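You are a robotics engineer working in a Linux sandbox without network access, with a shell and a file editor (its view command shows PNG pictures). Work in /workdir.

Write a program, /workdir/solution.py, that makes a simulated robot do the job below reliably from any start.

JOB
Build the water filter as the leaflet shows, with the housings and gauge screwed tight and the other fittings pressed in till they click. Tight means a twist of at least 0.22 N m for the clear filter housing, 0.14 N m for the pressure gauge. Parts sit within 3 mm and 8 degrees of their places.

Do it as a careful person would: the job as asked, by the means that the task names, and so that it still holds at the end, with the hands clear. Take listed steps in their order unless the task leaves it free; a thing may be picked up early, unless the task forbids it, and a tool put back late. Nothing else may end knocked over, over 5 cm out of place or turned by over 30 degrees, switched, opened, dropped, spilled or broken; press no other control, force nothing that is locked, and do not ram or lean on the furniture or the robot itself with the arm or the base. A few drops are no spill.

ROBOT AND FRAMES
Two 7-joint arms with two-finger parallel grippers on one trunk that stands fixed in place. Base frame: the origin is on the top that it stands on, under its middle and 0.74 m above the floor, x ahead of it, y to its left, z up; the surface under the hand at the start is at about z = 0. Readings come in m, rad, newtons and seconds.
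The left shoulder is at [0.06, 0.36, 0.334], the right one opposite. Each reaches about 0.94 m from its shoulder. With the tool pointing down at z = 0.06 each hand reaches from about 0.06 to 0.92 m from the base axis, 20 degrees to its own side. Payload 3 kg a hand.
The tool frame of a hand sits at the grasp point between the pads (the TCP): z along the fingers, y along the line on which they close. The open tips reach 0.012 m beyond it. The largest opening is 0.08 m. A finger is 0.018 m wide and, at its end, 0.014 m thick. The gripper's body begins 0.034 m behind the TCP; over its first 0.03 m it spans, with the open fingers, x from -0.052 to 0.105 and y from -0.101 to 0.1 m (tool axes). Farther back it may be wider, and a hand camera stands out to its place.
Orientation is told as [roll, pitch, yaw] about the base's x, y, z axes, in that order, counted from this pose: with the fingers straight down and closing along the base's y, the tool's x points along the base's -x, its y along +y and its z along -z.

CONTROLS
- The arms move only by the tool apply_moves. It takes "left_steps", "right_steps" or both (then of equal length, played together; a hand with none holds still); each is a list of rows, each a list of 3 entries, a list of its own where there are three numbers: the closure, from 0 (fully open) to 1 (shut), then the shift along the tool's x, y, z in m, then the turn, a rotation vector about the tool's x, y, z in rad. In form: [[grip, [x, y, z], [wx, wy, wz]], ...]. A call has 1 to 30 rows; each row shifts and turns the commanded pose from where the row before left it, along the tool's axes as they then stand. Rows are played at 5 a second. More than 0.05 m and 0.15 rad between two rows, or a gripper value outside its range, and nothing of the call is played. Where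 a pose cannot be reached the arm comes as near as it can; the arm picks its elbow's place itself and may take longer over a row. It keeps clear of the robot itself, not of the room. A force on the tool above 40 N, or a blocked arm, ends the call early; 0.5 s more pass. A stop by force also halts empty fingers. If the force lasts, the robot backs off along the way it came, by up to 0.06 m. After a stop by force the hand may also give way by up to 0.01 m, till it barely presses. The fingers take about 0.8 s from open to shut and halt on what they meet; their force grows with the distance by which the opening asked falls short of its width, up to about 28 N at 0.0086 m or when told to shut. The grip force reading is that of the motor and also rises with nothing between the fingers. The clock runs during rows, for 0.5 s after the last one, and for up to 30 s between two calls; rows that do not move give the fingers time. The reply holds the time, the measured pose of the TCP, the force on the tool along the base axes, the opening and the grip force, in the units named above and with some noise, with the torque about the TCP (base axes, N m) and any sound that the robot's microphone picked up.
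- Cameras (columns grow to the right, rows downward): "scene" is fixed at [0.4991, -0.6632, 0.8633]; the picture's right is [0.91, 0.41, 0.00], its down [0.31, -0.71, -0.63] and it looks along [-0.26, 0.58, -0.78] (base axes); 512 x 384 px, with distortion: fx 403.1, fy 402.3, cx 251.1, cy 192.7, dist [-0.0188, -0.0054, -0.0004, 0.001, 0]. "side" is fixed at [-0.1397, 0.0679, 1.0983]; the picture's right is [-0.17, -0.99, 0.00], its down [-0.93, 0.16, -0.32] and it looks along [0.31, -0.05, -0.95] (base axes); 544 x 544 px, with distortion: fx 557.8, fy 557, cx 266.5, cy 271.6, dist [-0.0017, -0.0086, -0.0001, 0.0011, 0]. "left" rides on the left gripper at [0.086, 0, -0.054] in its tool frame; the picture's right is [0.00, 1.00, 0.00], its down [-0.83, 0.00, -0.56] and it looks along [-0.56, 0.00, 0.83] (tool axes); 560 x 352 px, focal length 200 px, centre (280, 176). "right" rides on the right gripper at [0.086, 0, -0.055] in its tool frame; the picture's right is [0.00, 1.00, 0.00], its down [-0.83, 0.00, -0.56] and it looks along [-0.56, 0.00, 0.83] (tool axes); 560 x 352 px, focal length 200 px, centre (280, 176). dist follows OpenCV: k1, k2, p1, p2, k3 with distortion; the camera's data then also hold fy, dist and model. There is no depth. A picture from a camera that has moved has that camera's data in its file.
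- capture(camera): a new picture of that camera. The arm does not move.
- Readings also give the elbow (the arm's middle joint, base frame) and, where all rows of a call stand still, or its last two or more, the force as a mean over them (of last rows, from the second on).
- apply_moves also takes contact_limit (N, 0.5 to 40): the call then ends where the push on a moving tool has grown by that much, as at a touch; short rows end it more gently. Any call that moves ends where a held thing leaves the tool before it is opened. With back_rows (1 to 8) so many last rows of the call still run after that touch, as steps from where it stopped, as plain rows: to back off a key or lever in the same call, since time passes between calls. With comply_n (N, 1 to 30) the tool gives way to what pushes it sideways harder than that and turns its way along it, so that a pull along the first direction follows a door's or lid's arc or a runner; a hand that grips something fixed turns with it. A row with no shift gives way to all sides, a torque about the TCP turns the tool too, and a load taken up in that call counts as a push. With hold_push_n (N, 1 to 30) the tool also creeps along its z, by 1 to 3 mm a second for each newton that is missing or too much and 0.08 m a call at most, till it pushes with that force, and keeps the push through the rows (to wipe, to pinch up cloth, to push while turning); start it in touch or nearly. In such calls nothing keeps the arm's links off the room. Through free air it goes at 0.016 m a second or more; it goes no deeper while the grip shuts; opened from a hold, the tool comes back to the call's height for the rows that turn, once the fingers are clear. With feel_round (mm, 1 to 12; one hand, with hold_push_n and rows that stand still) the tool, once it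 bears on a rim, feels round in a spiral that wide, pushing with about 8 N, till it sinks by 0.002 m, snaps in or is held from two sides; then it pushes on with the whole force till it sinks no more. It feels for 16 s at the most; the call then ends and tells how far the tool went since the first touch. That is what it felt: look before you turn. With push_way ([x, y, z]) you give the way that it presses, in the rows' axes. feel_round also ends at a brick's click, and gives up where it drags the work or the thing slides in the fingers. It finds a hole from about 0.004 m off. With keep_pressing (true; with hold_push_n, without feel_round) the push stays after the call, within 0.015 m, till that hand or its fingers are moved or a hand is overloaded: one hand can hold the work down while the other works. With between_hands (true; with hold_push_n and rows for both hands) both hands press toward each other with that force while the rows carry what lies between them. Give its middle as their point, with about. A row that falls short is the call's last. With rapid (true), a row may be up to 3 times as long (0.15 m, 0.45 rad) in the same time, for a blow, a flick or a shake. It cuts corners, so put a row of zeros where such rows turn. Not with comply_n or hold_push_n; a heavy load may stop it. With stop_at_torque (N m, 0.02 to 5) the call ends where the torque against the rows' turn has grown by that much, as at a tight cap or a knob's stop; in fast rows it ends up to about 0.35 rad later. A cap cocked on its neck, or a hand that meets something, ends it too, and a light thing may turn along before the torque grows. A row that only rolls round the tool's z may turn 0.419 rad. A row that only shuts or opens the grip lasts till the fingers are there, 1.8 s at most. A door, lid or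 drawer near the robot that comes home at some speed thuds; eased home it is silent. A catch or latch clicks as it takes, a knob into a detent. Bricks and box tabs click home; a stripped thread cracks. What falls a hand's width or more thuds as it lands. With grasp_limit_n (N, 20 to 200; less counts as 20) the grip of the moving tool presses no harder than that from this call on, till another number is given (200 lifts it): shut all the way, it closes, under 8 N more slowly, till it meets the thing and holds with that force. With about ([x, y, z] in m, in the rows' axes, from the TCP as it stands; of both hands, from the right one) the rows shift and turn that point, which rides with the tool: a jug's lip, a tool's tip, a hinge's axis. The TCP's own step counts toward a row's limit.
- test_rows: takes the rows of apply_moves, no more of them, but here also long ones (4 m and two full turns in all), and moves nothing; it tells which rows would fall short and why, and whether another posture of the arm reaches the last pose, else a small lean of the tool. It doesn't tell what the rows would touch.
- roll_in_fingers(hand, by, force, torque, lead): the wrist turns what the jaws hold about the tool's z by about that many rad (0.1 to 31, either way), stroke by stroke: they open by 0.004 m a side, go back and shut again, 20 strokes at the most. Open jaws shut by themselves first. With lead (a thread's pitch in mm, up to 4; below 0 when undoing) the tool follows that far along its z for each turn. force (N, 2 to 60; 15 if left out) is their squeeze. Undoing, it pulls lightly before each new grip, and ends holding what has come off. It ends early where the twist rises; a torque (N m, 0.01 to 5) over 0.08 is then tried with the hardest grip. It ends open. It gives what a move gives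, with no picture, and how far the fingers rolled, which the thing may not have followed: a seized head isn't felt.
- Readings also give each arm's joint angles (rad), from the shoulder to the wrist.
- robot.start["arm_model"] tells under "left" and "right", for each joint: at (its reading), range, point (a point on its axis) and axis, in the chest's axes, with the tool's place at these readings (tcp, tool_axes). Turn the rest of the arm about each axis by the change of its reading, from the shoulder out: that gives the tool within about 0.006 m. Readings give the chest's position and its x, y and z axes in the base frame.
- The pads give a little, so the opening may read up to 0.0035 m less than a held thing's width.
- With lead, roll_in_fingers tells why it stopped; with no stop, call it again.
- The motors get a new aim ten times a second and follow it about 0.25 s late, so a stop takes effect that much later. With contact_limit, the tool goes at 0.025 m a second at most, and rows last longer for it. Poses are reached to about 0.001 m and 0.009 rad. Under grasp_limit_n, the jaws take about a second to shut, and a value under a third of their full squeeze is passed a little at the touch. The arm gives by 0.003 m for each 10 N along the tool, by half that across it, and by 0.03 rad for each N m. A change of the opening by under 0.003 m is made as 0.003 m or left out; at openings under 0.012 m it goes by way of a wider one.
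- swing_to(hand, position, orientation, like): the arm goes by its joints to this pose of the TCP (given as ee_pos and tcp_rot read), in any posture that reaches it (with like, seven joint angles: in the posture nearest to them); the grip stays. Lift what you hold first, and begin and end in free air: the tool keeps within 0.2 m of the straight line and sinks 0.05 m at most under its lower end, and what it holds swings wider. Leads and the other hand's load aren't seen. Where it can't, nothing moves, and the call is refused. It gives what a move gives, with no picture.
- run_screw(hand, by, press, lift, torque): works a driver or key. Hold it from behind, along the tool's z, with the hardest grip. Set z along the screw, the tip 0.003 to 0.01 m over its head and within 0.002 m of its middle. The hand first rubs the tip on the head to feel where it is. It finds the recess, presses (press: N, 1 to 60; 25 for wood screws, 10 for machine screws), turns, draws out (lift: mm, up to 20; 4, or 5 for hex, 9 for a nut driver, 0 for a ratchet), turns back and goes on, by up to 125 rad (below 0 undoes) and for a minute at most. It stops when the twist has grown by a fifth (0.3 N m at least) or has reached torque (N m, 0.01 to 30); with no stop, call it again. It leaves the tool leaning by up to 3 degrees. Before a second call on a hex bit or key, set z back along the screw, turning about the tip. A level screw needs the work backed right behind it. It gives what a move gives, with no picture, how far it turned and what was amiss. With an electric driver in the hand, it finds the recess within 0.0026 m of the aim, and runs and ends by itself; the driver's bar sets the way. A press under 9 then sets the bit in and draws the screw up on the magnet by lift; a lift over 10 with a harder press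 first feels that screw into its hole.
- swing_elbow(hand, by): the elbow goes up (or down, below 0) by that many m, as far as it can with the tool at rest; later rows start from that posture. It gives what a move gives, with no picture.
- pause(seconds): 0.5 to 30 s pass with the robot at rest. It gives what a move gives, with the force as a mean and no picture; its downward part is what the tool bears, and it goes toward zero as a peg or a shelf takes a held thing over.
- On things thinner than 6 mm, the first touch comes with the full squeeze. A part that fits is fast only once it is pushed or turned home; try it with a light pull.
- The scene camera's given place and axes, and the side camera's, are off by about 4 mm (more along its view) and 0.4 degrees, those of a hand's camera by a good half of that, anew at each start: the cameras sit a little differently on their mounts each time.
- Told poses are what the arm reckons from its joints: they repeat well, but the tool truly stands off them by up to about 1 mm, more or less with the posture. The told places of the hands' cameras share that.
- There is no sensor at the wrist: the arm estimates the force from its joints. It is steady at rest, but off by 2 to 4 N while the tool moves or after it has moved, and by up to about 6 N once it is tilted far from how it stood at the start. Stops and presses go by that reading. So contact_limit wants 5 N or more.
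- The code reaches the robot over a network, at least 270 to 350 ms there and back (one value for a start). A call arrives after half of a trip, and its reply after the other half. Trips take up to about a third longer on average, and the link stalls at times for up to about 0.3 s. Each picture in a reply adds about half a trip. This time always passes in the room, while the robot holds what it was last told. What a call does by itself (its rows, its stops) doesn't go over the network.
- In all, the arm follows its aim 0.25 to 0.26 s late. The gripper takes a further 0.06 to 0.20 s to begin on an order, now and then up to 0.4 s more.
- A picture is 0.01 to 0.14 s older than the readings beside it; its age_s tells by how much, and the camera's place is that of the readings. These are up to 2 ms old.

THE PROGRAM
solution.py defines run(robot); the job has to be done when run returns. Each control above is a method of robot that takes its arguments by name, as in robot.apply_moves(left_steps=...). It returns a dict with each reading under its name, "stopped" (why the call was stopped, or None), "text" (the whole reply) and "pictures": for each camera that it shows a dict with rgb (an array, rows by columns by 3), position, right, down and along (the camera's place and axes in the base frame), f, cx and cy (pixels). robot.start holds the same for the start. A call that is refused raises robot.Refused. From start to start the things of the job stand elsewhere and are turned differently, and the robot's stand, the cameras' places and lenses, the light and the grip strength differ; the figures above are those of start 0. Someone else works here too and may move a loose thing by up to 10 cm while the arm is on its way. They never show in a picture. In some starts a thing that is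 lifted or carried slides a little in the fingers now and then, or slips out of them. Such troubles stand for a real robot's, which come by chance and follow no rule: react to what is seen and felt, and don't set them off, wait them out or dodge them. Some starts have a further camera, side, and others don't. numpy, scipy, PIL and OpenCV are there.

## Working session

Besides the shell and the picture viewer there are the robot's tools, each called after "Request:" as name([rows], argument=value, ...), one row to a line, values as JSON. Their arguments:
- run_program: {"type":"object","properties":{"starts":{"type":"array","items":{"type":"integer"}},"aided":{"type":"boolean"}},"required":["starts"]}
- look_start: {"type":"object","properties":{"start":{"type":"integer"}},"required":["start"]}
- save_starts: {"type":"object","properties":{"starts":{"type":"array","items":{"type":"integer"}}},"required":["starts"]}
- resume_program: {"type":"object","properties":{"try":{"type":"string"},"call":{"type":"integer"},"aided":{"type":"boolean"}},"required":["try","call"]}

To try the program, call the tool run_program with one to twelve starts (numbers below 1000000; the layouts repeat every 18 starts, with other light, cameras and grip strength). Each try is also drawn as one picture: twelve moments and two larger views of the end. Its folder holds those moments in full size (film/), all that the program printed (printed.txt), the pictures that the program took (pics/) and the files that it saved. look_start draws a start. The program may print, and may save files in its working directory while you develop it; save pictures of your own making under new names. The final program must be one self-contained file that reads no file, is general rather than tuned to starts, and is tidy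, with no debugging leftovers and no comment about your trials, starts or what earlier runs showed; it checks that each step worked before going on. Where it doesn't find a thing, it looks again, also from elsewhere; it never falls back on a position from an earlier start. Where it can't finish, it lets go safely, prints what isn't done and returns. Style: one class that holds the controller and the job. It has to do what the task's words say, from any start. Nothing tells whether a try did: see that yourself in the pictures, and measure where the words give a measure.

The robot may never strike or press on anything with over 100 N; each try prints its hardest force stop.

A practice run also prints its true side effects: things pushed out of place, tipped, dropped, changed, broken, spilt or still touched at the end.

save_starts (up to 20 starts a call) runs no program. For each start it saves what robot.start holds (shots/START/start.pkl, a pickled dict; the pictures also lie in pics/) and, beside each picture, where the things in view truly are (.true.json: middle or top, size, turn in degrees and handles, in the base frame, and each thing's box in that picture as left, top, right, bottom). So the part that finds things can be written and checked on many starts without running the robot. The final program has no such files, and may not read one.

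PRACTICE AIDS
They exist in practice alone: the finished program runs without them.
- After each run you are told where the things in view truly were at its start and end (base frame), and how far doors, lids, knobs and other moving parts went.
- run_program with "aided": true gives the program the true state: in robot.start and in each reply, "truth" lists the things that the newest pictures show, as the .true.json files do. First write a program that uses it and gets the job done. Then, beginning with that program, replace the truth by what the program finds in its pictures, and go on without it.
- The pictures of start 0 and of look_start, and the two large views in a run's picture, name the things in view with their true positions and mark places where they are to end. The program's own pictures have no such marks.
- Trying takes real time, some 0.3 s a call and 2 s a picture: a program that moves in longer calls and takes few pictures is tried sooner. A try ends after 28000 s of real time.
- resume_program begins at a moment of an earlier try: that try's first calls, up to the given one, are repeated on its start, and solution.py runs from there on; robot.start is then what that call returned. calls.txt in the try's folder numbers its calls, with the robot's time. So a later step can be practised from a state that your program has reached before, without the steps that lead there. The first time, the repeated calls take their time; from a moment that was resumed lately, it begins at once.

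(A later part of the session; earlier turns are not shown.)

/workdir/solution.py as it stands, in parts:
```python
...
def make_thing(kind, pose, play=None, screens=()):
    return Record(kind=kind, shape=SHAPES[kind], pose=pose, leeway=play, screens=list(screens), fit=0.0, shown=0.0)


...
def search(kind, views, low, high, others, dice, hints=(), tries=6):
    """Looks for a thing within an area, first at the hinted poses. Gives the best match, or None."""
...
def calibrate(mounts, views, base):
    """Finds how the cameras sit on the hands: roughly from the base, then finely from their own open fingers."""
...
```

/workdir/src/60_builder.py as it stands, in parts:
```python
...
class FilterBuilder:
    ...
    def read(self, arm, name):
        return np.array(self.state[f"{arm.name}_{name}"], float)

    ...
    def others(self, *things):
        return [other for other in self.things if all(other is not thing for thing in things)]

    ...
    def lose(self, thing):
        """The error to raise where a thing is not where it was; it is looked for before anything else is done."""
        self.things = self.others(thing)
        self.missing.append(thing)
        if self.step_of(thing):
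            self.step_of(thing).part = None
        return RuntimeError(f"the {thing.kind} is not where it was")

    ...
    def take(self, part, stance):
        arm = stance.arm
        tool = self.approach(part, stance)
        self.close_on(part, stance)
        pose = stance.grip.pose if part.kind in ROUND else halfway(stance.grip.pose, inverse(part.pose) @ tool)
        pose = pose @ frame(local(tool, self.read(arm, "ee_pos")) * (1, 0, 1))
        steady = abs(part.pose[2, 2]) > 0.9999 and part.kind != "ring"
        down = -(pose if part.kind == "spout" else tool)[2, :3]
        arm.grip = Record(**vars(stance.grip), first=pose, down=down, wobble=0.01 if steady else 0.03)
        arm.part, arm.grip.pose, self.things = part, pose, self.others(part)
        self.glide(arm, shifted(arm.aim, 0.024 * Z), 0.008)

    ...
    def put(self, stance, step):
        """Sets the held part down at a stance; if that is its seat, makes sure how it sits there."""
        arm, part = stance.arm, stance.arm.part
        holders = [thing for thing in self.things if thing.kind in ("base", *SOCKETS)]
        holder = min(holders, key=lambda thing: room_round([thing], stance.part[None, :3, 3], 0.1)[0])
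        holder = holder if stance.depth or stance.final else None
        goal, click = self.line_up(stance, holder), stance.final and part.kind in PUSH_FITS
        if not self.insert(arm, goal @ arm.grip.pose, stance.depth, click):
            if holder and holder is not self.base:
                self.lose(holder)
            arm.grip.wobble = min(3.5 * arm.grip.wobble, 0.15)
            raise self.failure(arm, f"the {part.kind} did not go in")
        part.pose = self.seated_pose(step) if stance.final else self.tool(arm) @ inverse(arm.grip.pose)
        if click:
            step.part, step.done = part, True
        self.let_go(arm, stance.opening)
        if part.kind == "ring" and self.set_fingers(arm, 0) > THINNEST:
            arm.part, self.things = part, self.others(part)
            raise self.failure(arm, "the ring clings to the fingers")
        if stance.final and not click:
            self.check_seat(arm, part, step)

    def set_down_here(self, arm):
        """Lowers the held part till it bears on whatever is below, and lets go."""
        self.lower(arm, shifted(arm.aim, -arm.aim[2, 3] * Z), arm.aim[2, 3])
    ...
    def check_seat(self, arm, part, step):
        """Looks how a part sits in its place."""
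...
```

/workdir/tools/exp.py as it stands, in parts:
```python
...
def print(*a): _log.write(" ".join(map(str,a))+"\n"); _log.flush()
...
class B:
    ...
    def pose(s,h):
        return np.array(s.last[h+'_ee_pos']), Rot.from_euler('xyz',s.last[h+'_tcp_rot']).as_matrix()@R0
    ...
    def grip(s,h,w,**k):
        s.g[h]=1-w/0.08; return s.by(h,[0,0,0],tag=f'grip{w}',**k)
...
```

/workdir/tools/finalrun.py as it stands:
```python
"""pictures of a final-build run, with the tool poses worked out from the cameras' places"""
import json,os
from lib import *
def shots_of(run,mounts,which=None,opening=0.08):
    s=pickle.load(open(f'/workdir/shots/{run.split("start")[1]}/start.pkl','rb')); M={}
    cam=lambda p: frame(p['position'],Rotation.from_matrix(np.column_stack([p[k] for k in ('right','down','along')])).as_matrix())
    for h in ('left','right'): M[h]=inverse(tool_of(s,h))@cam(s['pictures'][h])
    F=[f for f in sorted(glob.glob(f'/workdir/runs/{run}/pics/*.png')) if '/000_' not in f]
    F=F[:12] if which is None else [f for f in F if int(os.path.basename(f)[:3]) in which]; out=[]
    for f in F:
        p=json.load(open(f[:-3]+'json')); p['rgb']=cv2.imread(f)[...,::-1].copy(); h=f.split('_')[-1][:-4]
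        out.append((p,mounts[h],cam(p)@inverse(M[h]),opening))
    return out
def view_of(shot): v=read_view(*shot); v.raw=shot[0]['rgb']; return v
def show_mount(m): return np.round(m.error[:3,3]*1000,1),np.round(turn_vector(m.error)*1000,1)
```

```bash
cd /workdir; sed -n 125,342p src/42_plan.py; grep -n "found_last" src/*.py
```

```text
        tries.append((costs, postures))
    costs, postures = map(np.array, zip(*tries))
    best = costs.argmin(0), np.arange(len(tools))
    return costs[best], postures[best]


# ------------------------------------------------------------------ grips

def hold(width, tips, cost=0.0, beyond=None, aside=0, spins=(0,), leans=(0, 90), gaps=(9, 4), back=0):
    """A way to hold a part, in mm and degrees: the fingertips come down to the height `tips` of the upright
    part and pass its axis by at most `beyond`. The hand leans about the line of closing, either way, and
    draws `back` from the part before it rises."""
    leans = {side * lean for lean in range(leans[0], leans[1] + 1, (*leans, 15)[2]) for side in (-1, 1)}
    return Record(width=width, tips=tips, cost=cost, beyond=beyond, aside=aside, spins=spins, leans=leans, gaps=gaps,
                  back=back)


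def barrel_holds(width, *heights):
    return ([hold(width, tips, 0.3 + 0.1 * rank ** 2, gaps=(12, 5)) for rank, tips in enumerate(heights)]
            + [hold(width, tips, 1.5, 4, leans=(45, 135), gaps=(12, 8, 5)) for tips in (5, 38, 70)])


HOLDS = {
    "ring": [hold(3.6, tips, cost, aside=side * 26.5, leans=leans, gaps=(5, 3.2)) for side in (-1, 1)
             for tips, cost, leans in ((-2.5, 0, (0, 45)), (0.6, 4.5, (0, 45)), (0.6, 5, (50, 55, 5)))],
    **{colour: barrel_holds(40.2, 55, 45, 66, 76) for colour in COLLARS},
    "housing": [hold(30.8, 98), hold(30.8, 98, 1.5, 3, leans=(60, 90), gaps=(10, 7, 4))] + barrel_holds(54.6, 73, 50),
    "elbow": [hold(37.1, tips, cost, beyond, side * -9.45, (side * 90,), leans) for side in (-1, 1)
              for tips, cost, beyond, leans in ((18, 0, None, (0, 60)), (26, 1, None, (10, 30, 5)),
                                                (21, 0.3, 7, (36, 90, 6)), (21, 2, 4, (45, 135)))]
    + [hold(18.2, 18, 0.5, spins=(0, 180), leans=(0, 60))],
    "gauge": [hold(39.5, 16), hold(39.5, 21, 0.5), hold(39.5, 18, 1.5, 5, leans=(45, 180))],
    "stopper": [hold(15.2, 12.5), hold(15.2, 15.5, 1.0), hold(15.2, 12.5, 0.4, 5, leans=(30, 135))],
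    "knob": [hold(29, 2.5), hold(29, 8, 0.8), hold(29, 12, 2.0), hold(29, 2.5, 0.8, 8, leans=(30, 180))],
    "spout": [hold(9.3, 100, 0.5, spins=(-40, 40, 140, 220), leans=(30, 60), gaps=(26, 18)),
              hold(9.3, 70, spins=(-30, 0, 30, 150, 180, 210), leans=(45, 90), gaps=(18, 9)),
              hold(9.3, 121, 6, spins=(0, 180), leans=(0, 45)),
              *[hold(9.3, tips, cost, beyond, spins=(-90, 90), leans=(60, 105), back=28)
                for tips in (70, 90) for cost, beyond in ((1.5, None), (4, 5), (6, 3))]],
}
SHUT = Record(width=0, gaps=(0,))


@functools.lru_cache(None)
def grips_of(kind):
    """All the poses of the tool in a part's frame at which it may be held."""
    grips = []
    for way in HOLDS[kind]:
        for spin, lean in itertools.product(way.spins, np.radians(sorted(way.leans))):
            sine, cosine = abs(math.sin(lean)), math.cos(lean)
            depth, span = 9 * sine + max(12 * cosine, -9 * cosine), 12 * sine + 9 * abs(cosine)
            shy = max(0, span - (way.beyond or span))
            if kind == "ring" and lean:
                bite = 2.5 - way.tips
                shy = 12 * sine - 9 * cosine + (min(18 * cosine, bite * cosine / sine) - bite * sine / cosine) / 2
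            place = np.array([shy * np.sign(lean), way.aside, way.tips + depth]) * MM
            pose = frame(axes=turn(spin * DEG * Z)) @ frame(place, turn(lean * Y) @ DOWN)
            eye = carry(pose, CAMERA_PLACE)
            blind = length(eye[:2]) < 0.045 and kind != "ring" or kind == "spout" and eye[0] > 3 * abs(eye[1])
            grips.append(Record(pose=pose, width=way.width * MM, gaps=way.gaps, back=way.back * MM,
                                cost=way.cost + blind * (8 if kind == "spout" else 0.8), unsure=False))
    return grips


def rolled_grips(tilt):
    """Grips on a tilted ring, rolled round its wall so that the fingers close level at its high or its low side."""
    return [Record(**{**vars(grip), "cost": grip.cost + 2, "pose": turned(grip.pose, roll, pinched_wall(grip.pose))})
            for grip in grips_of("ring") for roll in (turn(tilt * X), turn(-tilt * X)) if tilt > 10 * DEG]


def rough_grips(part):
    """Grips right across a small part that does not stand, where it is narrow and two of its sides face each other."""
    if part.kind == "ring":
        return rolled_grips(math.acos(min(abs(part.pose[2, 2]), 1)))
    grips, points = [], carry(part.pose, np.vstack([part.shape.points, probes(part.kind).hull]))
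    for spin in spins(36) if part.shape.reach < 0.04 and part.pose[2, 2] < 0.9 else ():
        along = points @ spin[:, 1]
        ends = np.array([points[np.abs(along - end) < MM].mean(0) for end in (along.min(), along.max())])
        narrowest = min(np.ptp(points @ spin @ level(angle * DEG)) for angle in range(60, 121, 5))
        if np.ptp(along) < 1.06 * narrowest and angle_between(ends[1] - ends[0], spin[:, 1]) < 20 * DEG:
            tips = max(points[:, 2].min() + 0.0025, ends[:, 2].min() - 0.008)
            for lean in np.radians(range(-45, 46, 15)):
                place = np.append(ends.mean(0)[:2], tips + 0.009 * abs(math.sin(lean)) + 0.012 * math.cos(lean))
                grips.append(Record(pose=inverse(part.pose) @ frame(place, spin @ turn(lean * Y) @ DOWN),
                                    width=np.ptp(along), gaps=(8, 4), back=0.0, cost=2.5, unsure=False))
    return grips[:7] if part.kind in ROUND and part.pose[2, 2] < -0.98 else grips


def alike_poses(kind, pose, flips=True):
    """The poses at which a part is much the same to the fingers, among them those that let them close level."""
    if kind not in ROUND:
        droop = np.clip(-pose[2, 0] * pose[2, 1], -0.2, 0.2)
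        return np.array([pose @ frame(axes=turn(droop * Z))] + [pose] * bool(abs(droop) > 0.03))
    slope = pose[2, :2] if length(pose[2, :2]) > 0.1 else pose[0, :2]
    poses = [pose @ frame(axes=turn((azimuth_of(slope) + k * 15 * DEG) * Z)) for k in range(24)]
    if flips and kind in TWO_ENDED:
        poses += [pose @ turned(np.eye(4), turn(math.pi * Y), SHAPES[kind].middle) for pose in poses]
    return np.array(poses)


# ------------------------------------------------------------------ plans

# The number of the grip by which a part is held now.
HELD = -1
SKEWS = np.array([(0, 0, 0), (0, 0, 7.5)])
# What it is taken to cost to get a part from a socket to its goal where one move does not do.
FURTHER_REGRIPS = 30


def failure_costs(arm, tools):
    """What it costs that poses are like those at which the arm has failed."""
    costs = np.zeros(len(tools))
    for tool in arm.failures:
        near = np.linalg.norm(tools[:, :3, 3] - tool[:3, 3], axis=1) < 0.02
        costs += near * 12 * np.exp(-np.sum((tools - tool)[:, :3, :3] ** 2, (1, 2)) / 0.3)
    return costs


def reached(scene, stances, rise):
    """Yields the hand's stances for each arm that can come down to them, with its posture and its cost added."""
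    tools = np.array([stance.tool for stance in stances])
    for arm in scene.arms * bool(stances):
        costs, postures = reach_costs(arm.chain, tools, rise, scene.things, arm.idle_twin, scene.thorough)
        for stance, cost, posture in zip(stances, costs + failure_costs(arm, tools), postures):
            if cost < np.inf:
                yield Record(**{**vars(stance), "cost": stance.cost + cost}, arm=arm, posture=posture)


def best_stances(scene, kind, pose, grips, rise, taking=False):
    """For each arm and each of the numbered grips, the easiest stance at a part with the given pose.

    The scene holds the arms that may be used, the other things with their maps, and stances that have failed.
    """
    own, poses, stances = relief([make_thing(kind, pose)], 2), alike_poses(kind, pose, taking), []
    if taking and scene.thorough:
        poses = np.concatenate([poses @ turned(np.eye(4), turn(skew * DEG), SHAPES[kind].middle) for skew in SKEWS])
    for number, grip in grips.items():
        tools = poses @ grip.pose
        drawn_back = tools @ frame(-grip.back * (not taking) * Z)
        costs, openings = hand_costs(scene.maps, scene.maps if number == HELD else own, drawn_back, grip)
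        if grip.back:
            costs = np.maximum(costs, hand_costs(scene.maps, scene.maps, tools, grip)[0])
        stances += [Record(grip=grip, number=number, part=poses[k], tool=tools[k], opening=openings[k], cost=costs[k])
                    for k in np.flatnonzero(np.isfinite(costs))]
    worst_first = sorted(reached(scene, stances, rise), key=lambda stance: -stance.cost)
    return {(stance.arm.name, stance.number): stance for stance in worst_first}


def hardship(scene, part):
    """What it costs at least to have a hand at a part."""
    grips = dict(enumerate(grips_of(part.kind) + rough_grips(part)))
    stances = best_stances(scene, part.kind, part.pose, grips, 0.05).values()
    return min([30] + [stance.cost + stance.grip.cost for stance in stances])


def best_move(takes, puts):
    """The easiest pair of stances that share an arm and a grip; its cost is infinite if there is none."""
    moves = [Record(take=takes[key], put=put, cost=takes[key].cost + put.cost + put.grip.cost)
             for key, put in puts.items() if key in takes]
    return min(moves, key=lambda move: move.cost, default=Record(cost=np.inf))


def at_rest(kind, pose, things):
    """A seen pose, set upright or level, and down on what bears it, where it nearly is so."""
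    axis, levels = pose[:3, 2], (0, 8, 15, DECK) if kind == "ring" else (0, 8, DECK)
    way = Z * np.sign(axis[2]) if abs(axis[2]) > 0.7 or kind in ("stopper", "gauge") else unit(axis * (1, 1, 0))
    if kind != "spout" and angle_between(axis, way) < (9 if SHAPES[kind].reach < 0.04 else 3 + 3 * abs(way[2])) * DEG:
        pose = turned(pose, turn_onto(axis, way), carry(pose, SHAPES[kind].middle))
    levels = [foot[2] / MM for foot in socket_feet(kind, things) if length(foot - pose[:3, 3]) < 0.012] or levels
    drop = min((foot_of(kind, pose) - height * MM for height in levels), key=abs)
    return shifted(pose, -drop * Z * (-0.004 < drop < (0.004 if kind == "ring" else 0.0025)))


def open_spots(maps, kind, old_place, count=4):
    """Flat places with room round them, within easy reach, where a part may be set down."""
    heights, reach = maps[0][::4, ::4], SHAPES[kind].reach
    spots = np.moveaxis(np.indices(heights.shape), 0, -1) * 4 * CELL + MAP_LOW
    flat = cv2.morphologyEx(heights, cv2.MORPH_GRADIENT, np.ones((3, 3))) < 0.001
    to_step, to_thing, to_tall = (4 * CELL * cv2.distanceTransform(np.uint8(mask), cv2.DIST_L2, 5) for mask in
                                  (flat & (heights < 0.01), maps[2][::4, ::4] < 0.02, maps[2][::4, ::4] < 0.06))
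    from_arm = np.hypot(spots[..., 0] - 0.06, np.abs(spots[..., 1]) - 0.36)
    merit = to_tall.clip(0, 0.16) + to_thing.clip(0, 0.08) - 2 * (np.abs(from_arm - 0.39) - 0.06).clip(0)
    merit -= (np.abs(spots[..., 1]) - 0.3).clip(0) + (0.1 - np.linalg.norm(spots - old_place[:2], axis=2)).clip(0)
    merit[(to_step < 0.6 * reach + 0.01) | (np.abs(spots[..., 1]) > 0.52) | (spots[..., 0] < 0.2)] = -np.inf
    for _ in range(count):
        best = np.unravel_index(merit.argmax(), merit.shape)
        if np.isfinite(merit[best]):
            yield np.append(spots[best], heights[best])
        merit[np.linalg.norm(spots - spots[best], axis=2) < 0.12] = -np.inf


def spins(count):
    return [turn(2 * math.pi * k / count * Z) for k in range(count)]


def stations(scene, part, anyhow):
    """Poses at which a part can be left for a new grip, each with the depth by which it sinks in there.

    A small part that stands on its head is tipped so far that it comes to lie. If a part has to be left `anyhow`,
    there are also other poses from which it may fall over.
    """
    kind, axes, count = part.kind, part.pose[:3, :3], 12 if scene.thorough else 6
    loose = [thing for thing in scene.things if thing.kind in HOLDS]
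    for foot in socket_feet(kind, scene.things):
        if room_round(loose, foot[None] + 0.015 * Z)[0] > 0.025:
            yield from ((frame(foot, spin), STEMS[kind][0] * MM) for spin in spins(1 if kind in ROUND else count))
    if axes[2, 2] < 0.55 and (axes[2, 2] > -0.55 or kind not in TWO_ENDED):
        tipped = 0.27 * Z * (axes[2, 2] < -0.9 and part.shape.reach < 0.04)
        axes = turn_onto(axes[:, 2], unit(level(azimuth_of(axes[:, 2])) - tipped)) @ axes
    standing = [np.eye(3)] * (kind not in STEMS)
    ways = [axes] * bool(abs(axes[2, 2]) < 0.9) + [part.pose[:3, :3]] * anyhow
    lying = [spin @ way for way in ways for spin in spins(4)]
    spots = list(open_spots(scene.maps, kind, middle_of(part)))
    for axes, spot in [*itertools.product(standing, spots), *itertools.product(lying, spots[:2])]:
        place = (spot - axes @ part.shape.middle) * (1, 1, 0) + (spot[2] - foot_of(kind, frame(axes=axes))) * Z
        yield frame(place, axes), 0.0


src/60_builder.py:46:        self.things, self.missing, self.found_last = [make_thing("robot", np.eye(4))], [], None
src/60_builder.py:297:                self.missing, self.found_last = [other for other in self.missing if other is not thing], thing
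src/60_builder.py:371:            if seen.score < (0.5 if part is self.found_last or self.step_of(part) else 0.75):
src/60_builder.py:372:                arm.failures += [stance.tool] * (part is self.found_last)
src/60_builder.py:666:            if best.part is not self.found_last:
```

```bash
cd /workdir; python - <<'E'
p='src/60_builder.py'
s=open(p).read()
def sub(a,b):
    global s
    assert s.count(a)==1,(a,s.count(a))
    s=s.replace(a,b)
sub('''        """Sets the held part down at a stance; if that is its seat, makes sure how it sits there."""
''','''        """Sets the held part down at a stance and makes sure how it sits; one left to tip over is looked for anew."""
''')
sub('''        if stance.final and not click:
            self.check_seat(arm, part, step)
''','''        if stance.final and not click:
            self.check_seat(arm, part, step)
        elif part.pose[2, 2] < -0.1:
            self.lose(part)
''')
sub('''        arm.part, arm.grip.pose, self.things = part, pose, self.others(part)
''','''        arm.part, arm.grip.pose, self.things, self.found_last = part, pose, self.others(part), None
''')
open(p,'w').write(s)
E
tools/build.sh final; awk 'length>120' solution.py | wc -l; python -m pyflakes solution.py 2>/dev/null | head; grep -n "truth\|open(\|pickle\|import " solution.py; cp solution.py tools/solution_036.txt
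cd tools; export OMP_NUM_THREADS=1; cat > /tmp/a.py <<'E'
from finalrun import *
import time
for run in ('033_start237',):
    mounts={h:Record(error=np.eye(4),doubt=8) for h in ('left','right')}
    shots=shots_of(run,mounts)
    views=[view_of(s) for s in shots]
    things=[make_thing("robot", np.eye(4))]
    base=search("base", views, (0.1, -0.3), (0.6, 0.3), things, np.random.default_rng(0))
    t=time.time()
    calibrate(list(mounts.values()),views,base)
    print(run,base.score,[show_mount(m) for m in mounts.values()],time.time()-t)
E
python < /tmp/a.py
```

```text
2551 solution.py
0
1:import functools
2:import itertools
3:import math
4:from types import SimpleNamespace as Record
6:import cv2
7:import numpy as np
8:from scipy.spatial.transform import Rotation
033_start237 0.8110928989455525 [(array([0.8, 0.5, 7.9]), array([-1.3,  4.4,  4.2])), (array([-0.7, -0. ,  1.7]), array([ 3. ,  2. , -0.8]))] 2.4328525066375732
```

Request:
run_program(starts=[238,239,240,241,242,243,244,245,246,247])

```text
start 238: the program ran to its end; ended at 1001 s after 443 calls; force stops 0; side effects: none; picture: runs/036_start238/film.png
truly, at the start (base frame, m): filter base middle [0.274, 0.03, 0.029], turned -2.0 degrees; orange sealing ring middle [0.23, 0.409, 0.017], turned -90.0 degrees; cream sediment filter middle [0.265, -0.383, 0.054], turned 116.0 degrees; orange sealing ring middle [0.23, 0.325, 0.017], turned -90.0 degrees; black carbon filter middle [0.302, -0.297, 0.054], turned -60.0 degrees; orange sealing ring middle [0.23, 0.241, 0.017], turned -90.0 degrees; green mineral filter middle [0.411, -0.242, 0.054], turned -167.0 degrees; clear filter housing middle [0.45, 0.508, 0.028], turned 147.0 degrees; clear filter housing middle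 [0.395, 0.325, 0.064], turned -90.0 degrees; clear filter housing middle [0.429, 0.23, 0.064], turned -95.0 degrees; white inlet elbow middle [0.333, 0.45, 0.016], turned -87.0 degrees; pressure gauge middle [0.21, -0.271, 0.025], turned -32.0 degrees; red flush stopper middle [0.327, 0.327, 0.021], turned 138.0 degrees; blue flow knob middle [0.183, -0.17, 0.016], turned -162.0 degrees; steel filter spout middle [0.407, -0.361, 0.089], turned -90.0 degrees; water filter leaflet middle [0.582, 0.004, 0.133], turned -92.0 degrees
truly, at the end (base frame, m): filter base middle [0.272, 0.029, 0.029], turned -1.0 degrees; orange sealing ring middle [0.359, 0.051, 0.036], turned -163.0 degrees; cream sediment filter middle [0.188, 0.055, 0.083], turned 41.0 degrees; orange sealing ring middle [0.273, 0.054, 0.036], turned -33.0 degrees; black carbon filter middle [0.273, 0.053, 0.083], turned -104.0 degrees; orange sealing ring middle [0.186, 0.055, 0.036], turned 61.0 degrees; green mineral filter middle [0.359, 0.051, 0.083], turned 164.0 degrees; clear filter housing middle [0.359, 0.051, 0.094], turned 163.0 degrees; clear filter housing middle [0.273, 0.053, 0.094], turned -158.0 degrees; clear filter housing middle [0.187, 0.055, 0.094], turned -87.0 degrees; white inlet elbow middle [0.142, -0.012, 0.055], turned -2.0 degrees; pressure gauge middle [0.211, -0.013, 0.053], turned -107.0 degrees; red flush stopper middle [0.271, -0.015, 0.048], turned 64.0 degrees; blue flow knob middle [0.331, -0.016, 0.051], turned 124.0 degrees; steel filter spout middle [0.418, -0.018, 0.115], turned -1.0 degrees
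The housing stands a twist of 0.43 N m.
The housing stands a twist of 0.60 N m.
The housing stands a twist of 0.51 N m.
The gauge stands a twist of 0.95 N m.

start 239: the program ran to its end; ended at 560 s after 278 calls; force stops 1, the hardest at 40 N; side effects: none; picture: runs/036_start239/film.png
truly, at the start (base frame, m): filter base middle [0.285, -0.001, 0.029], turned 14.0 degrees; orange sealing ring middle [0.288, 0.405, 0.017], turned -90.0 degrees; cream sediment filter middle [0.326, -0.467, 0.02], turned 95.0 degrees; orange sealing ring middle [0.288, 0.321, 0.017], turned -90.0 degrees; black carbon filter middle [0.414, -0.204, 0.054], turned 128.0 degrees; orange sealing ring middle [0.288, 0.237, 0.017], turned -90.0 degrees; green mineral filter middle [0.403, -0.291, 0.054], turned -92.0 degrees; clear filter housing middle [0.464, 0.366, 0.064], turned 22.0 degrees; clear filter housing middle [0.567, 0.281, 0.028], turned -1.0 degrees; clear filter housing middle [0.527, 0.114, 0.028], turned -163.0 degrees; white inlet elbow middle [0.354, 0.219, 0.016], turned 58.0 degrees; pressure gauge middle [0.23, -0.22, 0.017], turned -19.0 degrees; red flush stopper middle [0.394, 0.334, 0.021], turned 173.0 degrees; blue flow knob middle [0.279, -0.148, 0.016], turned -98.0 degrees; steel filter spout middle [0.452, -0.364, 0.089], turned -92.0 degrees; water filter leaflet middle [0.644, -0.011, 0.133], turned -90.0 degrees
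truly, at the end (base frame, m): filter base middle [0.284, -0.001, 0.029], turned 14.0 degrees; orange sealing ring middle [0.361, 0.044, 0.036], turned -148.0 degrees; cream sediment filter middle [0.194, 0.001, 0.083], turned -164.0 degrees; orange sealing ring middle [0.277, 0.022, 0.036], turned -150.0 degrees; black carbon filter middle [0.278, 0.022, 0.083], turned 114.0 degrees; orange sealing ring middle [0.194, 0.001, 0.036], turned -92.0 degrees; green mineral filter middle [0.361, 0.043, 0.083], turned -122.0 degrees; clear filter housing middle [0.194, 0.001, 0.094], turned -75.0 degrees; clear filter housing middle [0.36, -0.22, 0.036], turned 89.0 degrees; clear filter housing middle [0.527, 0.114, 0.028], turned -163.0 degrees; white inlet elbow middle [0.354, 0.219, 0.016], turned 58.0 degrees; pressure gauge middle [0.23, -0.22, 0.017], turned -19.0 degrees; red flush stopper middle [0.394, 0.334, 0.021], turned 173.0 degrees; blue flow knob middle [0.279, -0.148, 0.016], turned -98.0 degrees; steel filter spout middle [0.452, -0.365, 0.089], turned -92.0 degrees
The housing stands a twist of 0.42 N m.
The housing step is planned anew: the housing is not where it was.
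Not done: housing, housing, elbow, gauge, stopper, knob, spout (the housing is nowhere to be seen).

start 240: the program ran to its end; ended at 1075 s after 457 calls; force stops 1, the hardest at 40 N; side effects: none; picture: runs/036_start240/film.png
truly, at the start (base frame, m): filter base middle [0.244, 0.075, 0.029], turned -6.0 degrees; orange sealing ring middle [0.23, 0.459, 0.017], turned -90.0 degrees; cream sediment filter middle [0.502, -0.174, 0.02], turned 87.0 degrees; orange sealing ring middle [0.23, 0.375, 0.017], turned -90.0 degrees; black carbon filter middle [0.277, -0.339, 0.054], turned -150.0 degrees; orange sealing ring middle [0.23, 0.291, 0.017], turned -90.0 degrees; green mineral filter middle [0.352, -0.24, 0.054], turned -63.0 degrees; clear filter housing middle [0.513, 0.519, 0.028], turned 110.0 degrees; clear filter housing middle [0.316, 0.275, 0.064], turned -150.0 degrees; clear filter housing middle [0.416, 0.152, 0.028], turned -136.0 degrees; white inlet elbow middle [0.376, 0.458, 0.016], turned 84.0 degrees; pressure gauge middle [0.21, -0.207, 0.025], turned -8.0 degrees; red flush stopper middle [0.313, 0.376, 0.021], turned -70.0 degrees; blue flow knob middle [0.182, -0.078, 0.011], turned -85.0 degrees; steel filter spout middle [0.407, -0.311, 0.089], turned -90.0 degrees; water filter leaflet middle [0.587, 0.106, 0.133], turned -91.0 degrees
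truly, at the end (base frame, m): filter base middle [0.244, 0.076, 0.029], turned -6.0 degrees; orange sealing ring middle [0.161, 0.108, 0.036], turned -172.0 degrees; cream sediment filter middle [0.16, 0.108, 0.083], turned 0.0 degrees; orange sealing ring middle [0.246, 0.101, 0.036], turned 178.0 degrees; black carbon filter middle [0.246, 0.099, 0.083], turned 150.0 degrees; orange sealing ring middle [0.331, 0.091, 0.036], turned 82.0 degrees; green mineral filter middle [0.331, 0.091, 0.083], turned 68.0 degrees; clear filter housing middle [0.246, 0.1, 0.094], turned -122.0 degrees; clear filter housing middle [0.16, 0.109, 0.094], turned -39.0 degrees; clear filter housing middle [0.332, 0.091, 0.094], turned 52.0 degrees; white inlet elbow middle [0.11, 0.045, 0.055], turned -5.0 degrees; pressure gauge middle [0.179, 0.038, 0.053], turned -174.0 degrees; red flush stopper middle [0.239, 0.032, 0.048], turned -175.0 degrees; blue flow knob middle [0.299, 0.026, 0.051], turned -100.0 degrees; steel filter spout middle [0.385, 0.018, 0.115], turned -6.0 degrees
The ring step is planned anew: the arm did not get through.
The housing stands a twist of 0.67 N m.
The housing step is planned anew: the housing is not where it was.
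The housing stands a twist of 0.80 N m.
The housing stands a twist of 0.66 N m.
The gauge stands a twist of 0.44 N m.

start 241: the program ran to its end; ended at 1456 s after 649 calls; force stops 0; side effects: none; picture: runs/036_start241/film.png
truly, at the start (base frame, m): filter base middle [0.361, -0.081, 0.029], turned -91.0 degrees; orange sealing ring middle [0.265, 0.31, 0.017], turned -91.0 degrees; cream sediment filter middle [0.295, -0.476, 0.054], turned -127.0 degrees; orange sealing ring middle [0.264, 0.226, 0.017], turned -91.0 degrees; black carbon filter middle [0.344, -0.405, 0.054], turned -179.0 degrees; orange sealing ring middle [0.263, 0.142, 0.017], turned -91.0 degrees; green mineral filter middle [0.431, -0.34, 0.054], turned -3.0 degrees; clear filter housing middle [0.43, 0.309, 0.064], turned -91.0 degrees; clear filter housing middle [0.452, 0.209, 0.064], turned 147.0 degrees; clear filter housing middle [0.359, 0.339, 0.064], turned 2.0 degrees; white inlet elbow middle [0.357, 0.122, 0.016], turned -6.0 degrees; pressure gauge middle [0.252, -0.392, 0.027], turned -94.0 degrees; red flush stopper middle [0.355, 0.155, 0.021], turned 177.0 degrees; blue flow knob middle [0.258, -0.314, 0.019], turned -94.0 degrees; steel filter spout middle [0.419, -0.48, 0.089], turned -94.0 degrees; water filter leaflet middle [0.624, -0.073, 0.133], turned -89.0 degrees
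truly, at the end (base frame, m): filter base middle [0.361, -0.083, 0.029], turned -91.0 degrees; orange sealing ring middle [0.384, -0.169, 0.036], turned 42.0 degrees; cream sediment filter middle [0.387, 0.003, 0.083], turned -51.0 degrees; orange sealing ring middle [0.386, -0.084, 0.036], turned -47.0 degrees; black carbon filter middle [0.386, -0.083, 0.083], turned -104.0 degrees; orange sealing ring middle [0.388, 0.002, 0.036], turned 148.0 degrees; green mineral filter middle [0.384, -0.169, 0.083], turned 44.0 degrees; clear filter housing middle [0.385, -0.083, 0.094], turned 170.0 degrees; clear filter housing middle [0.387, 0.003, 0.094], turned 125.0 degrees; clear filter housing middle [0.384, -0.169, 0.094], turned -50.0 degrees; white inlet elbow middle [0.32, 0.048, 0.055], turned -91.0 degrees; pressure gauge middle [0.319, -0.022, 0.053], turned 71.0 degrees; red flush stopper middle [0.317, -0.082, 0.048], turned -63.0 degrees; blue flow knob middle [0.316, -0.142, 0.051], turned 71.0 degrees; steel filter spout middle [0.314, -0.229, 0.115], turned -93.0 degrees
The ring step is planned anew: the ring needs another stance.
The housing step is planned anew: the housing slipped out of the fingers.
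The housing stands a twist of 0.42 N m.
The housing stands a twist of 0.84 N m.
The housing stands a twist of 0.58 N m.
The gauge stands a twist of 0.86 N m.
The spout step is planned anew: the spout did not go in.
The spout step is planned anew: the spout is not where it was.
The spout step is planned anew: the spout needs another stance.
The spout step is planned anew: the spout is not where it was.
The spout step is planned anew: the spout slipped out of the fingers.
The spout step is planned anew: the spout slipped out of the fingers.

start 242: the program ran to its end; ended at 1142 s after 504 calls; force stops 1, the hardest at 40 N; side effects: none; picture: runs/036_start242/film.png
truly, at the start (base frame, m): filter base middle [0.335, 0.011, 0.029], turned 166.0 degrees; orange sealing ring middle [0.277, 0.399, 0.017], turned -87.0 degrees; cream sediment filter middle [0.468, -0.193, 0.054], turned 83.0 degrees; orange sealing ring middle [0.281, 0.316, 0.017], turned -87.0 degrees; black carbon filter middle [0.389, -0.226, 0.054], turned 63.0 degrees; orange sealing ring middle [0.285, 0.232, 0.017], turned -87.0 degrees; green mineral filter middle [0.335, -0.371, 0.054], turned 4.0 degrees; clear filter housing middle [0.449, 0.515, 0.028], turned 176.0 degrees; clear filter housing middle [0.482, 0.317, 0.064], turned 156.0 degrees; clear filter housing middle [0.492, 0.132, 0.028], turned -170.0 degrees; white inlet elbow middle [0.391, 0.187, 0.012], turned -146.0 degrees; pressure gauge middle [0.268, -0.259, 0.027], turned -104.0 degrees; red flush stopper middle [0.379, 0.249, 0.021], turned 91.0 degrees; blue flow knob middle [0.247, -0.191, 0.019], turned -60.0 degrees; steel filter spout middle [0.418, -0.374, 0.089], turned -104.0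 degrees; water filter leaflet middle [0.634, -0.038, 0.133], turned -89.0 degrees
truly, at the end (base frame, m): filter base middle [0.335, 0.009, 0.029], turned 166.0 degrees; orange sealing ring middle [0.329, -0.014, 0.036], turned 154.0 degrees; cream sediment filter middle [0.413, -0.035, 0.083], turned 113.0 degrees; orange sealing ring middle [0.246, 0.007, 0.036], turned -118.0 degrees; black carbon filter middle [0.329, -0.015, 0.083], turned 109.0 degrees; orange sealing ring middle [0.412, -0.034, 0.036], turned -59.0 degrees; green mineral filter middle [0.247, 0.007, 0.083], turned -101.0 degrees; clear filter housing middle [0.329, -0.014, 0.094], turned 153.0 degrees; clear filter housing middle [0.413, -0.035, 0.094], turned 118.0 degrees; clear filter housing middle [0.246, 0.006, 0.094], turned 141.0 degrees; white inlet elbow middle [0.471, 0.02, 0.055], turned 167.0 degrees; pressure gauge middle [0.404, 0.037, 0.053], turned -44.0 degrees; red flush stopper middle [0.346, 0.052, 0.048], turned -148.0 degrees; blue flow knob middle [0.288, 0.066, 0.051], turned -15.0 degrees; steel filter spout middle [0.203, 0.087, 0.115], turned 166.0 degrees
The housing stands a twist of 0.43 N m.
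The housing step is planned anew: the housing is not where it was.
The housing stands a twist of 0.48 N m.
The housing step is planned anew: the housing is not where it was.
The housing stands a twist of 0.50 N m.
The gauge stands a twist of 0.80 N m.

start 243: the program ran to its end; ended at 1085 s after 456 calls; force stops 0; side effects: none; picture: runs/036_start243/film.png
truly, at the start (base frame, m): filter base middle [0.249, -0.002, 0.029], turned -180.0 degrees; orange sealing ring middle [0.226, 0.367, 0.017], turned -95.0 degrees; cream sediment filter middle [0.475, -0.221, 0.047], turned 53.0 degrees; orange sealing ring middle [0.218, 0.284, 0.017], turned -95.0 degrees; black carbon filter middle [0.313, -0.24, 0.054], turned -169.0 degrees; orange sealing ring middle [0.211, 0.2, 0.017], turned -95.0 degrees; green mineral filter middle [0.311, -0.297, 0.054], turned 83.0 degrees; clear filter housing middle [0.379, 0.343, 0.064], turned 82.0 degrees; clear filter housing middle [0.309, 0.158, 0.064], turned -7.0 degrees; clear filter housing middle [0.41, 0.172, 0.064], turned 32.0 degrees; white inlet elbow middle [0.324, 0.368, 0.016], turned -96.0 degrees; pressure gauge middle [0.213, -0.329, 0.025], turned 33.0 degrees; red flush stopper middle [0.294, 0.225, 0.024], turned -95.0 degrees; blue flow knob middle [0.18, -0.255, 0.015], turned 127.0 degrees; steel filter spout middle [0.407, -0.411, 0.089], turned -90.0 degrees; water filter leaflet middle [0.584, -0.059, 0.133], turned -91.0 degrees
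truly, at the end (base frame, m): filter base middle [0.249, -0.004, 0.029], turned 180.0 degrees; orange sealing ring middle [0.163, -0.028, 0.036], turned -28.0 degrees; cream sediment filter middle [0.335, -0.029, 0.083], turned 163.0 degrees; orange sealing ring middle [0.334, -0.029, 0.036], turned 88.0 degrees; black carbon filter middle [0.249, -0.028, 0.083], turned -35.0 degrees; orange sealing ring middle [0.249, -0.028, 0.036], turned 122.0 degrees; green mineral filter middle [0.163, -0.028, 0.083], turned -83.0 degrees; clear filter housing middle [0.163, -0.028, 0.094], turned -2.0 degrees; clear filter housing middle [0.335, -0.029, 0.094], turned -29.0 degrees; clear filter housing middle [0.249, -0.028, 0.094], turned -22.0 degrees; white inlet elbow middle [0.379, 0.039, 0.055], turned -180.0 degrees; pressure gauge middle [0.309, 0.039, 0.053], turned 93.0 degrees; red flush stopper middle [0.249, 0.04, 0.048], turned -7.0 degrees; blue flow knob middle [0.189, 0.04, 0.051], turned -150.0 degrees; steel filter spout middle [0.102, 0.04, 0.115], turned -179.0 degrees
The housing stands a twist of 0.53 N m.
The housing stands a twist of 0.64 N m.
The housing stands a twist of 0.63 N m.
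The gauge stands a twist of 0.50 N m.

start 244: the program ran to its end; ended at 1050 s after 471 calls; force stops 0; side effects: none; picture: runs/036_start244/film.png
truly, at the start (base frame, m): filter base middle [0.288, -0.079, 0.029], turned -154.0 degrees; orange sealing ring middle [0.218, 0.297, 0.017], turned -89.0 degrees; cream sediment filter middle [0.266, -0.439, 0.054], turned 90.0 degrees; orange sealing ring middle [0.219, 0.213, 0.017], turned -89.0 degrees; black carbon filter middle [0.406, -0.382, 0.054], turned -18.0 degrees; orange sealing ring middle [0.22, 0.129, 0.017], turned -89.0 degrees; green mineral filter middle [0.364, -0.286, 0.054], turned -31.0 degrees; clear filter housing middle [0.305, 0.415, 0.028], turned -175.0 degrees; clear filter housing middle [0.414, 0.241, 0.064], turned -177.0 degrees; clear filter housing middle [0.326, 0.098, 0.064], turned -1.0 degrees; white inlet elbow middle [0.395, 0.154, 0.016], turned 159.0 degrees; pressure gauge middle [0.238, -0.346, 0.025], turned 79.0 degrees; red flush stopper middle [0.305, 0.209, 0.021], turned 147.0 degrees; blue flow knob middle [0.188, -0.299, 0.015], turned -79.0 degrees; steel filter spout middle [0.381, -0.481, 0.089], turned -102.0 degrees; water filter leaflet middle [0.578, 0.017, 0.133], turned -94.0 degrees
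truly, at the end (base frame, m): filter base middle [0.288, -0.078, 0.029], turned -154.0 degrees; orange sealing ring middle [0.221, -0.137, 0.036], turned -15.0 degrees; cream sediment filter middle [0.376, -0.061, 0.083], turned -180.0 degrees; orange sealing ring middle [0.377, -0.062, 0.036], turned 48.0 degrees; black carbon filter middle [0.298, -0.1, 0.083], turned 119.0 degrees; orange sealing ring middle [0.298, -0.099, 0.036], turned -16.0 degrees; green mineral filter middle [0.221, -0.137, 0.083], turned 135.0 degrees; clear filter housing middle [0.221, -0.137, 0.094], turned 31.0 degrees; clear filter housing middle [0.298, -0.099, 0.094], turned 99.0 degrees; clear filter housing middle [0.376, -0.062, 0.094], turned -22.0 degrees; white inlet elbow middle [0.385, 0.018, 0.055], turned -153.0 degrees; pressure gauge middle [0.323, -0.012, 0.053], turned -63.0 degrees; red flush stopper middle [0.269, -0.038, 0.048], turned -79.0 degrees; blue flow knob middle [0.215, -0.064, 0.051], turned 72.0 degrees; steel filter spout middle [0.137, -0.103, 0.115], turned -153.0 degrees
The housing stands a twist of 0.38 N m.
The housing stands a twist of 0.62 N m.
The housing stands a twist of 0.47 N m.
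The gauge step is planned anew: the gauge is not where it was.
The gauge stands a twist of 0.86 N m.
The knob step is planned anew: the knob needs another stance.

start 245: the program ran to its end; ended at 1061 s after 467 calls; force stops 0; side effects: none; picture: runs/036_start245/film.png
truly, at the start (base frame, m): filter base middle [0.343, -0.057, 0.029], turned 159.0 degrees; orange sealing ring middle [0.277, 0.364, 0.017], turned -94.0 degrees; cream sediment filter middle [0.299, -0.441, 0.054], turned 161.0 degrees; orange sealing ring middle [0.271, 0.28, 0.017], turned -94.0 degrees; black carbon filter middle [0.345, -0.275, 0.054], turned 5.0 degrees; orange sealing ring middle [0.265, 0.196, 0.017], turned -94.0 degrees; green mineral filter middle [0.44, -0.238, 0.054], turned -177.0 degrees; clear filter housing middle [0.428, 0.379, 0.064], turned -118.0 degrees; clear filter housing middle [0.469, 0.271, 0.064], turned 42.0 degrees; clear filter housing middle [0.442, 0.148, 0.064], turned -141.0 degrees; white inlet elbow middle [0.353, 0.171, 0.016], turned 128.0 degrees; pressure gauge middle [0.247, -0.329, 0.027], turned -96.0 degrees; red flush stopper middle [0.333, 0.234, 0.021], turned 31.0 degrees; blue flow knob middle [0.255, -0.252, 0.019], turned -96.0 degrees; steel filter spout middle [0.411, -0.423, 0.089], turned -96.0 degrees; water filter leaflet middle [0.629, -0.033, 0.133], turned -88.0 degrees
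truly, at the end (base frame, m): filter base middle [0.343, -0.057, 0.029], turned 159.0 degrees; orange sealing ring middle [0.334, -0.08, 0.036], turned -32.0 degrees; cream sediment filter middle [0.415, -0.11, 0.083], turned -153.0 degrees; orange sealing ring middle [0.415, -0.11, 0.036], turned -126.0 degrees; black carbon filter middle [0.335, -0.08, 0.083], turned -70.0 degrees; orange sealing ring middle [0.253, -0.049, 0.036], turned 132.0 degrees; green mineral filter middle [0.255, -0.05, 0.083], turned -131.0 degrees; clear filter housing middle [0.254, -0.049, 0.094], turned -157.0 degrees; clear filter housing middle [0.334, -0.08, 0.094], turned -10.0 degrees; clear filter housing middle [0.415, -0.11, 0.094], turned -164.0 degrees; white inlet elbow middle [0.48, -0.062, 0.055], turned 159.0 degrees; pressure gauge middle [0.415, -0.038, 0.053], turned -55.0 degrees; red flush stopper middle [0.358, -0.016, 0.048], turned 136.0 degrees; blue flow knob middle [0.302, 0.005, 0.051], turned -31.0 degrees; steel filter spout middle [0.221, 0.035, 0.115], turned 161.0 degrees
The ring step is planned anew: the ring needs another stance.
The ring step is planned anew: the fingers did not get the ring.
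The housing stands a twist of 0.57 N m.
The housing stands a twist of 0.41 N m.
The housing stands a twist of 0.63 N m.
The gauge stands a twist of 0.60 N m.

start 246: the program ran to its end; ended at 1310 s after 615 calls; force stops 1, the hardest at 40 N; side effects: none; picture: runs/036_start246/film.png
truly, at the start (base frame, m): filter base middle [0.322, -0.004, 0.029], turned -176.0 degrees; orange sealing ring middle [0.279, 0.356, 0.017], turned -94.0 degrees; cream sediment filter middle [0.445, -0.236, 0.054], turned 78.0 degrees; orange sealing ring middle [0.273, 0.272, 0.017], turned -94.0 degrees; black carbon filter middle [0.38, -0.446, 0.054], turned 27.0 degrees; orange sealing ring middle [0.267, 0.189, 0.017], turned -94.0 degrees; green mineral filter middle [0.299, -0.528, 0.02], turned 177.0 degrees; clear filter housing middle [0.542, 0.419, 0.028], turned 130.0 degrees; clear filter housing middle [0.471, 0.273, 0.064], turned -88.0 degrees; clear filter housing middle [0.459, 0.151, 0.064], turned 38.0 degrees; white inlet elbow middle [0.379, 0.343, 0.016], turned -118.0 degrees; pressure gauge middle [0.25, -0.335, 0.025], turned 33.0 degrees; red flush stopper middle [0.345, 0.179, 0.016], turned 176.0 degrees; blue flow knob middle [0.238, -0.229, 0.019], turned -53.0 degrees; steel filter spout middle [0.443, -0.427, 0.089], turned -93.0 degrees; water filter leaflet middle [0.619, -0.055, 0.133], turned -89.0 degrees
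truly, at the end (base frame, m): filter base middle [0.322, -0.005, 0.029], turned -177.0 degrees; orange sealing ring middle [0.237, -0.034, 0.036], turned 134.0 degrees; cream sediment filter middle [0.409, -0.023, 0.083], turned 107.0 degrees; orange sealing ring middle [0.322, -0.029, 0.036], turned -51.0 degrees; black carbon filter middle [0.323, -0.028, 0.083], turned -93.0 degrees; orange sealing ring middle [0.409, -0.024, 0.036], turned -47.0 degrees; green mineral filter middle [0.237, -0.033, 0.083], turned 164.0 degrees; clear filter housing middle [0.237, -0.034, 0.094], turned -157.0 degrees; clear filter housing middle [0.323, -0.029, 0.094], turned -157.0 degrees; clear filter housing middle [0.409, -0.024, 0.094], turned 15.0 degrees; white inlet elbow middle [0.448, 0.047, 0.055], turned -176.0 degrees; pressure gauge middle [0.379, 0.043, 0.053], turned 108.0 degrees; red flush stopper middle [0.319, 0.039, 0.048], turned -123.0 degrees; blue flow knob middle [0.259, 0.036, 0.051], turned 33.0 degrees; steel filter spout middle [0.172, 0.03, 0.115], turned -176.0 degrees
The housing step is planned anew: the housing is not where it was.
The housing stands a twist of 0.48 N m.
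The housing step is planned anew: the housing is not where it was.
The housing stands a twist of 0.65 N m.
The housing step is planned anew: the housing is not where it was.
The housing step is planned anew: the housing is not where it was.
The housing step is planned anew: the housing is not where it was.
The housing stands a twist of 0.45 N m.
The elbow step is planned anew: the stopper is not where it was.
The elbow step is planned anew: the elbow needs another stance.
The gauge stands a twist of 0.87 N m.

start 247: the program ran to its end; ended at 970 s after 440 calls; force stops 0; side effects: none; picture: runs/036_start247/film.png
truly, at the start (base frame, m): filter base middle [0.32, 0.118, 0.029], turned 160.0 degrees; orange sealing ring middle [0.28, 0.509, 0.017], turned -90.0 degrees; cream sediment filter middle [0.391, -0.261, 0.054], turned 9.0 degrees; orange sealing ring middle [0.28, 0.425, 0.017], turned -90.0 degrees; black carbon filter middle [0.415, -0.163, 0.054], turned -31.0 degrees; orange sealing ring middle [0.28, 0.341, 0.017], turned -90.0 degrees; green mineral filter middle [0.485, -0.181, 0.054], turned -68.0 degrees; clear filter housing middle [0.445, 0.511, 0.064], turned -90.0 degrees; clear filter housing middle [0.407, 0.433, 0.064], turned 114.0 degrees; clear filter housing middle [0.36, 0.319, 0.064], turned 171.0 degrees; white inlet elbow middle [0.391, 0.527, 0.016], turned -84.0 degrees; pressure gauge middle [0.274, -0.178, 0.025], turned -173.0 degrees; red flush stopper middle [0.36, 0.373, 0.024], turned -90.0 degrees; blue flow knob middle [0.253, -0.112, 0.017], turned 102.0 degrees; steel filter spout middle [0.483, -0.274, 0.089], turned -88.0 degrees; water filter leaflet middle [0.618, 0.157, 0.133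], turned -88.0 degrees
truly, at the end (base frame, m): filter base middle [0.319, 0.118, 0.029], turned 160.0 degrees; orange sealing ring middle [0.392, 0.065, 0.036], turned 135.0 degrees; cream sediment filter middle [0.392, 0.066, 0.083], turned -111.0 degrees; orange sealing ring middle [0.311, 0.095, 0.036], turned 178.0 degrees; black carbon filter middle [0.311, 0.096, 0.083], turned 74.0 degrees; orange sealing ring middle [0.23, 0.124, 0.036], turned 59.0 degrees; green mineral filter middle [0.23, 0.125, 0.083], turned -7.0 degrees; clear filter housing middle [0.392, 0.066, 0.094], turned -159.0 degrees; clear filter housing middle [0.311, 0.095, 0.094], turned 46.0 degrees; clear filter housing middle [0.23, 0.124, 0.094], turned 118.0 degrees; white inlet elbow middle [0.456, 0.115, 0.055], turned 160.0 degrees; pressure gauge middle [0.39, 0.139, 0.053], turned -158.0 degrees; red flush stopper middle [0.334, 0.159, 0.048], turned -27.0 degrees; blue flow knob middle [0.277, 0.179, 0.051], turned 176.0 degrees; steel filter spout middle [0.195, 0.208, 0.115], turned 162.0 degrees
The housing stands a twist of 0.72 N m.
The housing stands a twist of 0.60 N m.
The housing stands a twist of 0.48 N m.
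The gauge stands a twist of 1.05 N m.
```

```bash
cd /workdir; cat tools/ends.py | head -50; tail -150 runs/036_start239/calls.txt | cut -c1-200 | grep -v capture | head -90; ls runs/036_start239/pics | tail -45 | tr '\n' ' '
```

```text
"""ends.py < rows: start, base x y yaw, then x y of 3 rings, cream, black, green, 3 housings, elbow, gauge, stopper, knob, spout, elbow yaw, spout yaw (mm, deg)"""
import sys,numpy as np
C=[(-86,24),(0,24),(86,24)]; want=np.array(C*3+[(-129.5,-44),(-60,-44),(0,-44),(60,-44),(146.5,-44)])
for line in sys.stdin:
    v=np.array(line.split(),float); P=v[4:32].reshape(-1,2)-v[1:3]; best=None
    for yaw in v[3]+np.linspace(-.5,.5,11):
        c,s=np.cos(np.radians(yaw)),np.sin(np.radians(yaw)); L=P@np.array([[c,-s],[s,c]])
        for a in (0,6): L[a:a+3]=L[a:a+3][np.argsort(L[a:a+3,0])]
        e=np.linalg.norm(L-want,axis=1); best=e if best is None or (e**2).sum()<(best**2).sum() else best
    print(int(v[0]),'worst offset %.1f mm (item %d)'%(best.max(),best.argmax()),'elbow/spout turn',(v[32:]-v[3]+180)%360-180)
129 238.3 s apply_moves
131 240.7 s apply_moves
132 245.4 s swing_to
133 246.7 s apply_moves
134 248.3 s apply_moves
135 251.3 s swing_to
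137 253.0 s apply_moves
139 257.3 s apply_moves
140 259.3 s apply_moves
141 260.7 s apply_moves
142 262.2 s apply_moves
143 264.8 s swing_to
145 266.9 s apply_moves
147 270.7 s apply_moves
148 272.8 s apply_moves
150 275.1 s apply_moves
151 278.4 s swing_to
153 280.1 s apply_moves
155 284.5 s apply_moves
156 286.4 s apply_moves
157 287.9 s apply_moves
158 289.2 s apply_moves
159 292.2 s swing_to
161 294.1 s apply_moves
163 298.0 s apply_moves
164 300.3 s apply_moves
166 304.6 s apply_moves
167 306.1 s apply_moves
168 308.4 s swing_to
170 310.2 s apply_moves
172 313.6 s apply_moves
173 315.1 s apply_moves
174 316.5 s apply_moves
175 318.0 s apply_moves
176 321.1 s swing_to
178 322.8 s apply_moves
180 329.9 s apply_moves
181 332.0 s apply_moves
183 336.8 s swing_to
184 338.3 s apply_moves
185 343.8 s swing_to
187 345.6 s apply_moves
189 349.3 s apply_moves
190 350.6 s apply_moves
191 354.9 s apply_moves
192 361.2 s apply_moves
193 365.6 s apply_moves
194 371.8 s apply_moves
195 376.1 s apply_moves
196 382.2 s apply_moves
197 385.5 s apply_moves
198 388.7 s apply_moves
199 390.1 s apply_moves
200 391.4 s apply_moves
201 395.0 s apply_moves
202 397.8 s swing_to
203 399.3 s apply_moves
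204 404.4 s swing_to
206 406.2 s apply_moves
208 410.3 s apply_moves
209 412.2 s apply_moves
210 413.8 s apply_moves
211 415.9 s apply_moves
212 420.4 s swing_to
214 422.7 s apply_moves
216 425.5 s apply_moves
217 426.6 s apply_moves
218 428.8 s apply_moves
219 430.6 s apply_moves
220 432.0 s apply_moves
221 434.0 s swing_to
223 438.1 s swing_to
224 439.6 s apply_moves
225 441.2 s swing_to
227 443.8 s swing_to
229 448.8 s swing_to
231 451.5 s swing_to
233 454.2 s swing_to
235 461.4 s swing_to
236 463.0 s apply_moves
237 466.3 s swing_to
239 471.7 s swing_to
241 478.7 s swing_to
242 481.2 s swing_to
244 484.2 s swing_to
246 489.5 s swing_to
248 492.9 s swing_to
250 499.4 s swing_to
252 502.1 s swing_to
254 507.0 s swing_to
264_right.png 266_right.json 266_right.png 268_right.json 268_right.png 271_right.json 271_right.png 273_right.json 273_right.png 277_left.json 277_left.png 279_left.json 279_left.png 283_right.json 283_right.png 285_right.json 285_right.png 287_right.json 287_right.png 289_right.json 289_right.png 291_right.json 291_right.png 293_right.json 293_right.png 296_right.json 296_right.png 298_right.json 298_right.png 301_left.json 301_left.png 303_left.json 303_left.png 306_right.json 306_right.png 308_right.json 308_right.png 312_left.json 312_left.png 314_left.json 314_left.png 317_left.json 317_left.png 319_left.json 319_left.png 
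```

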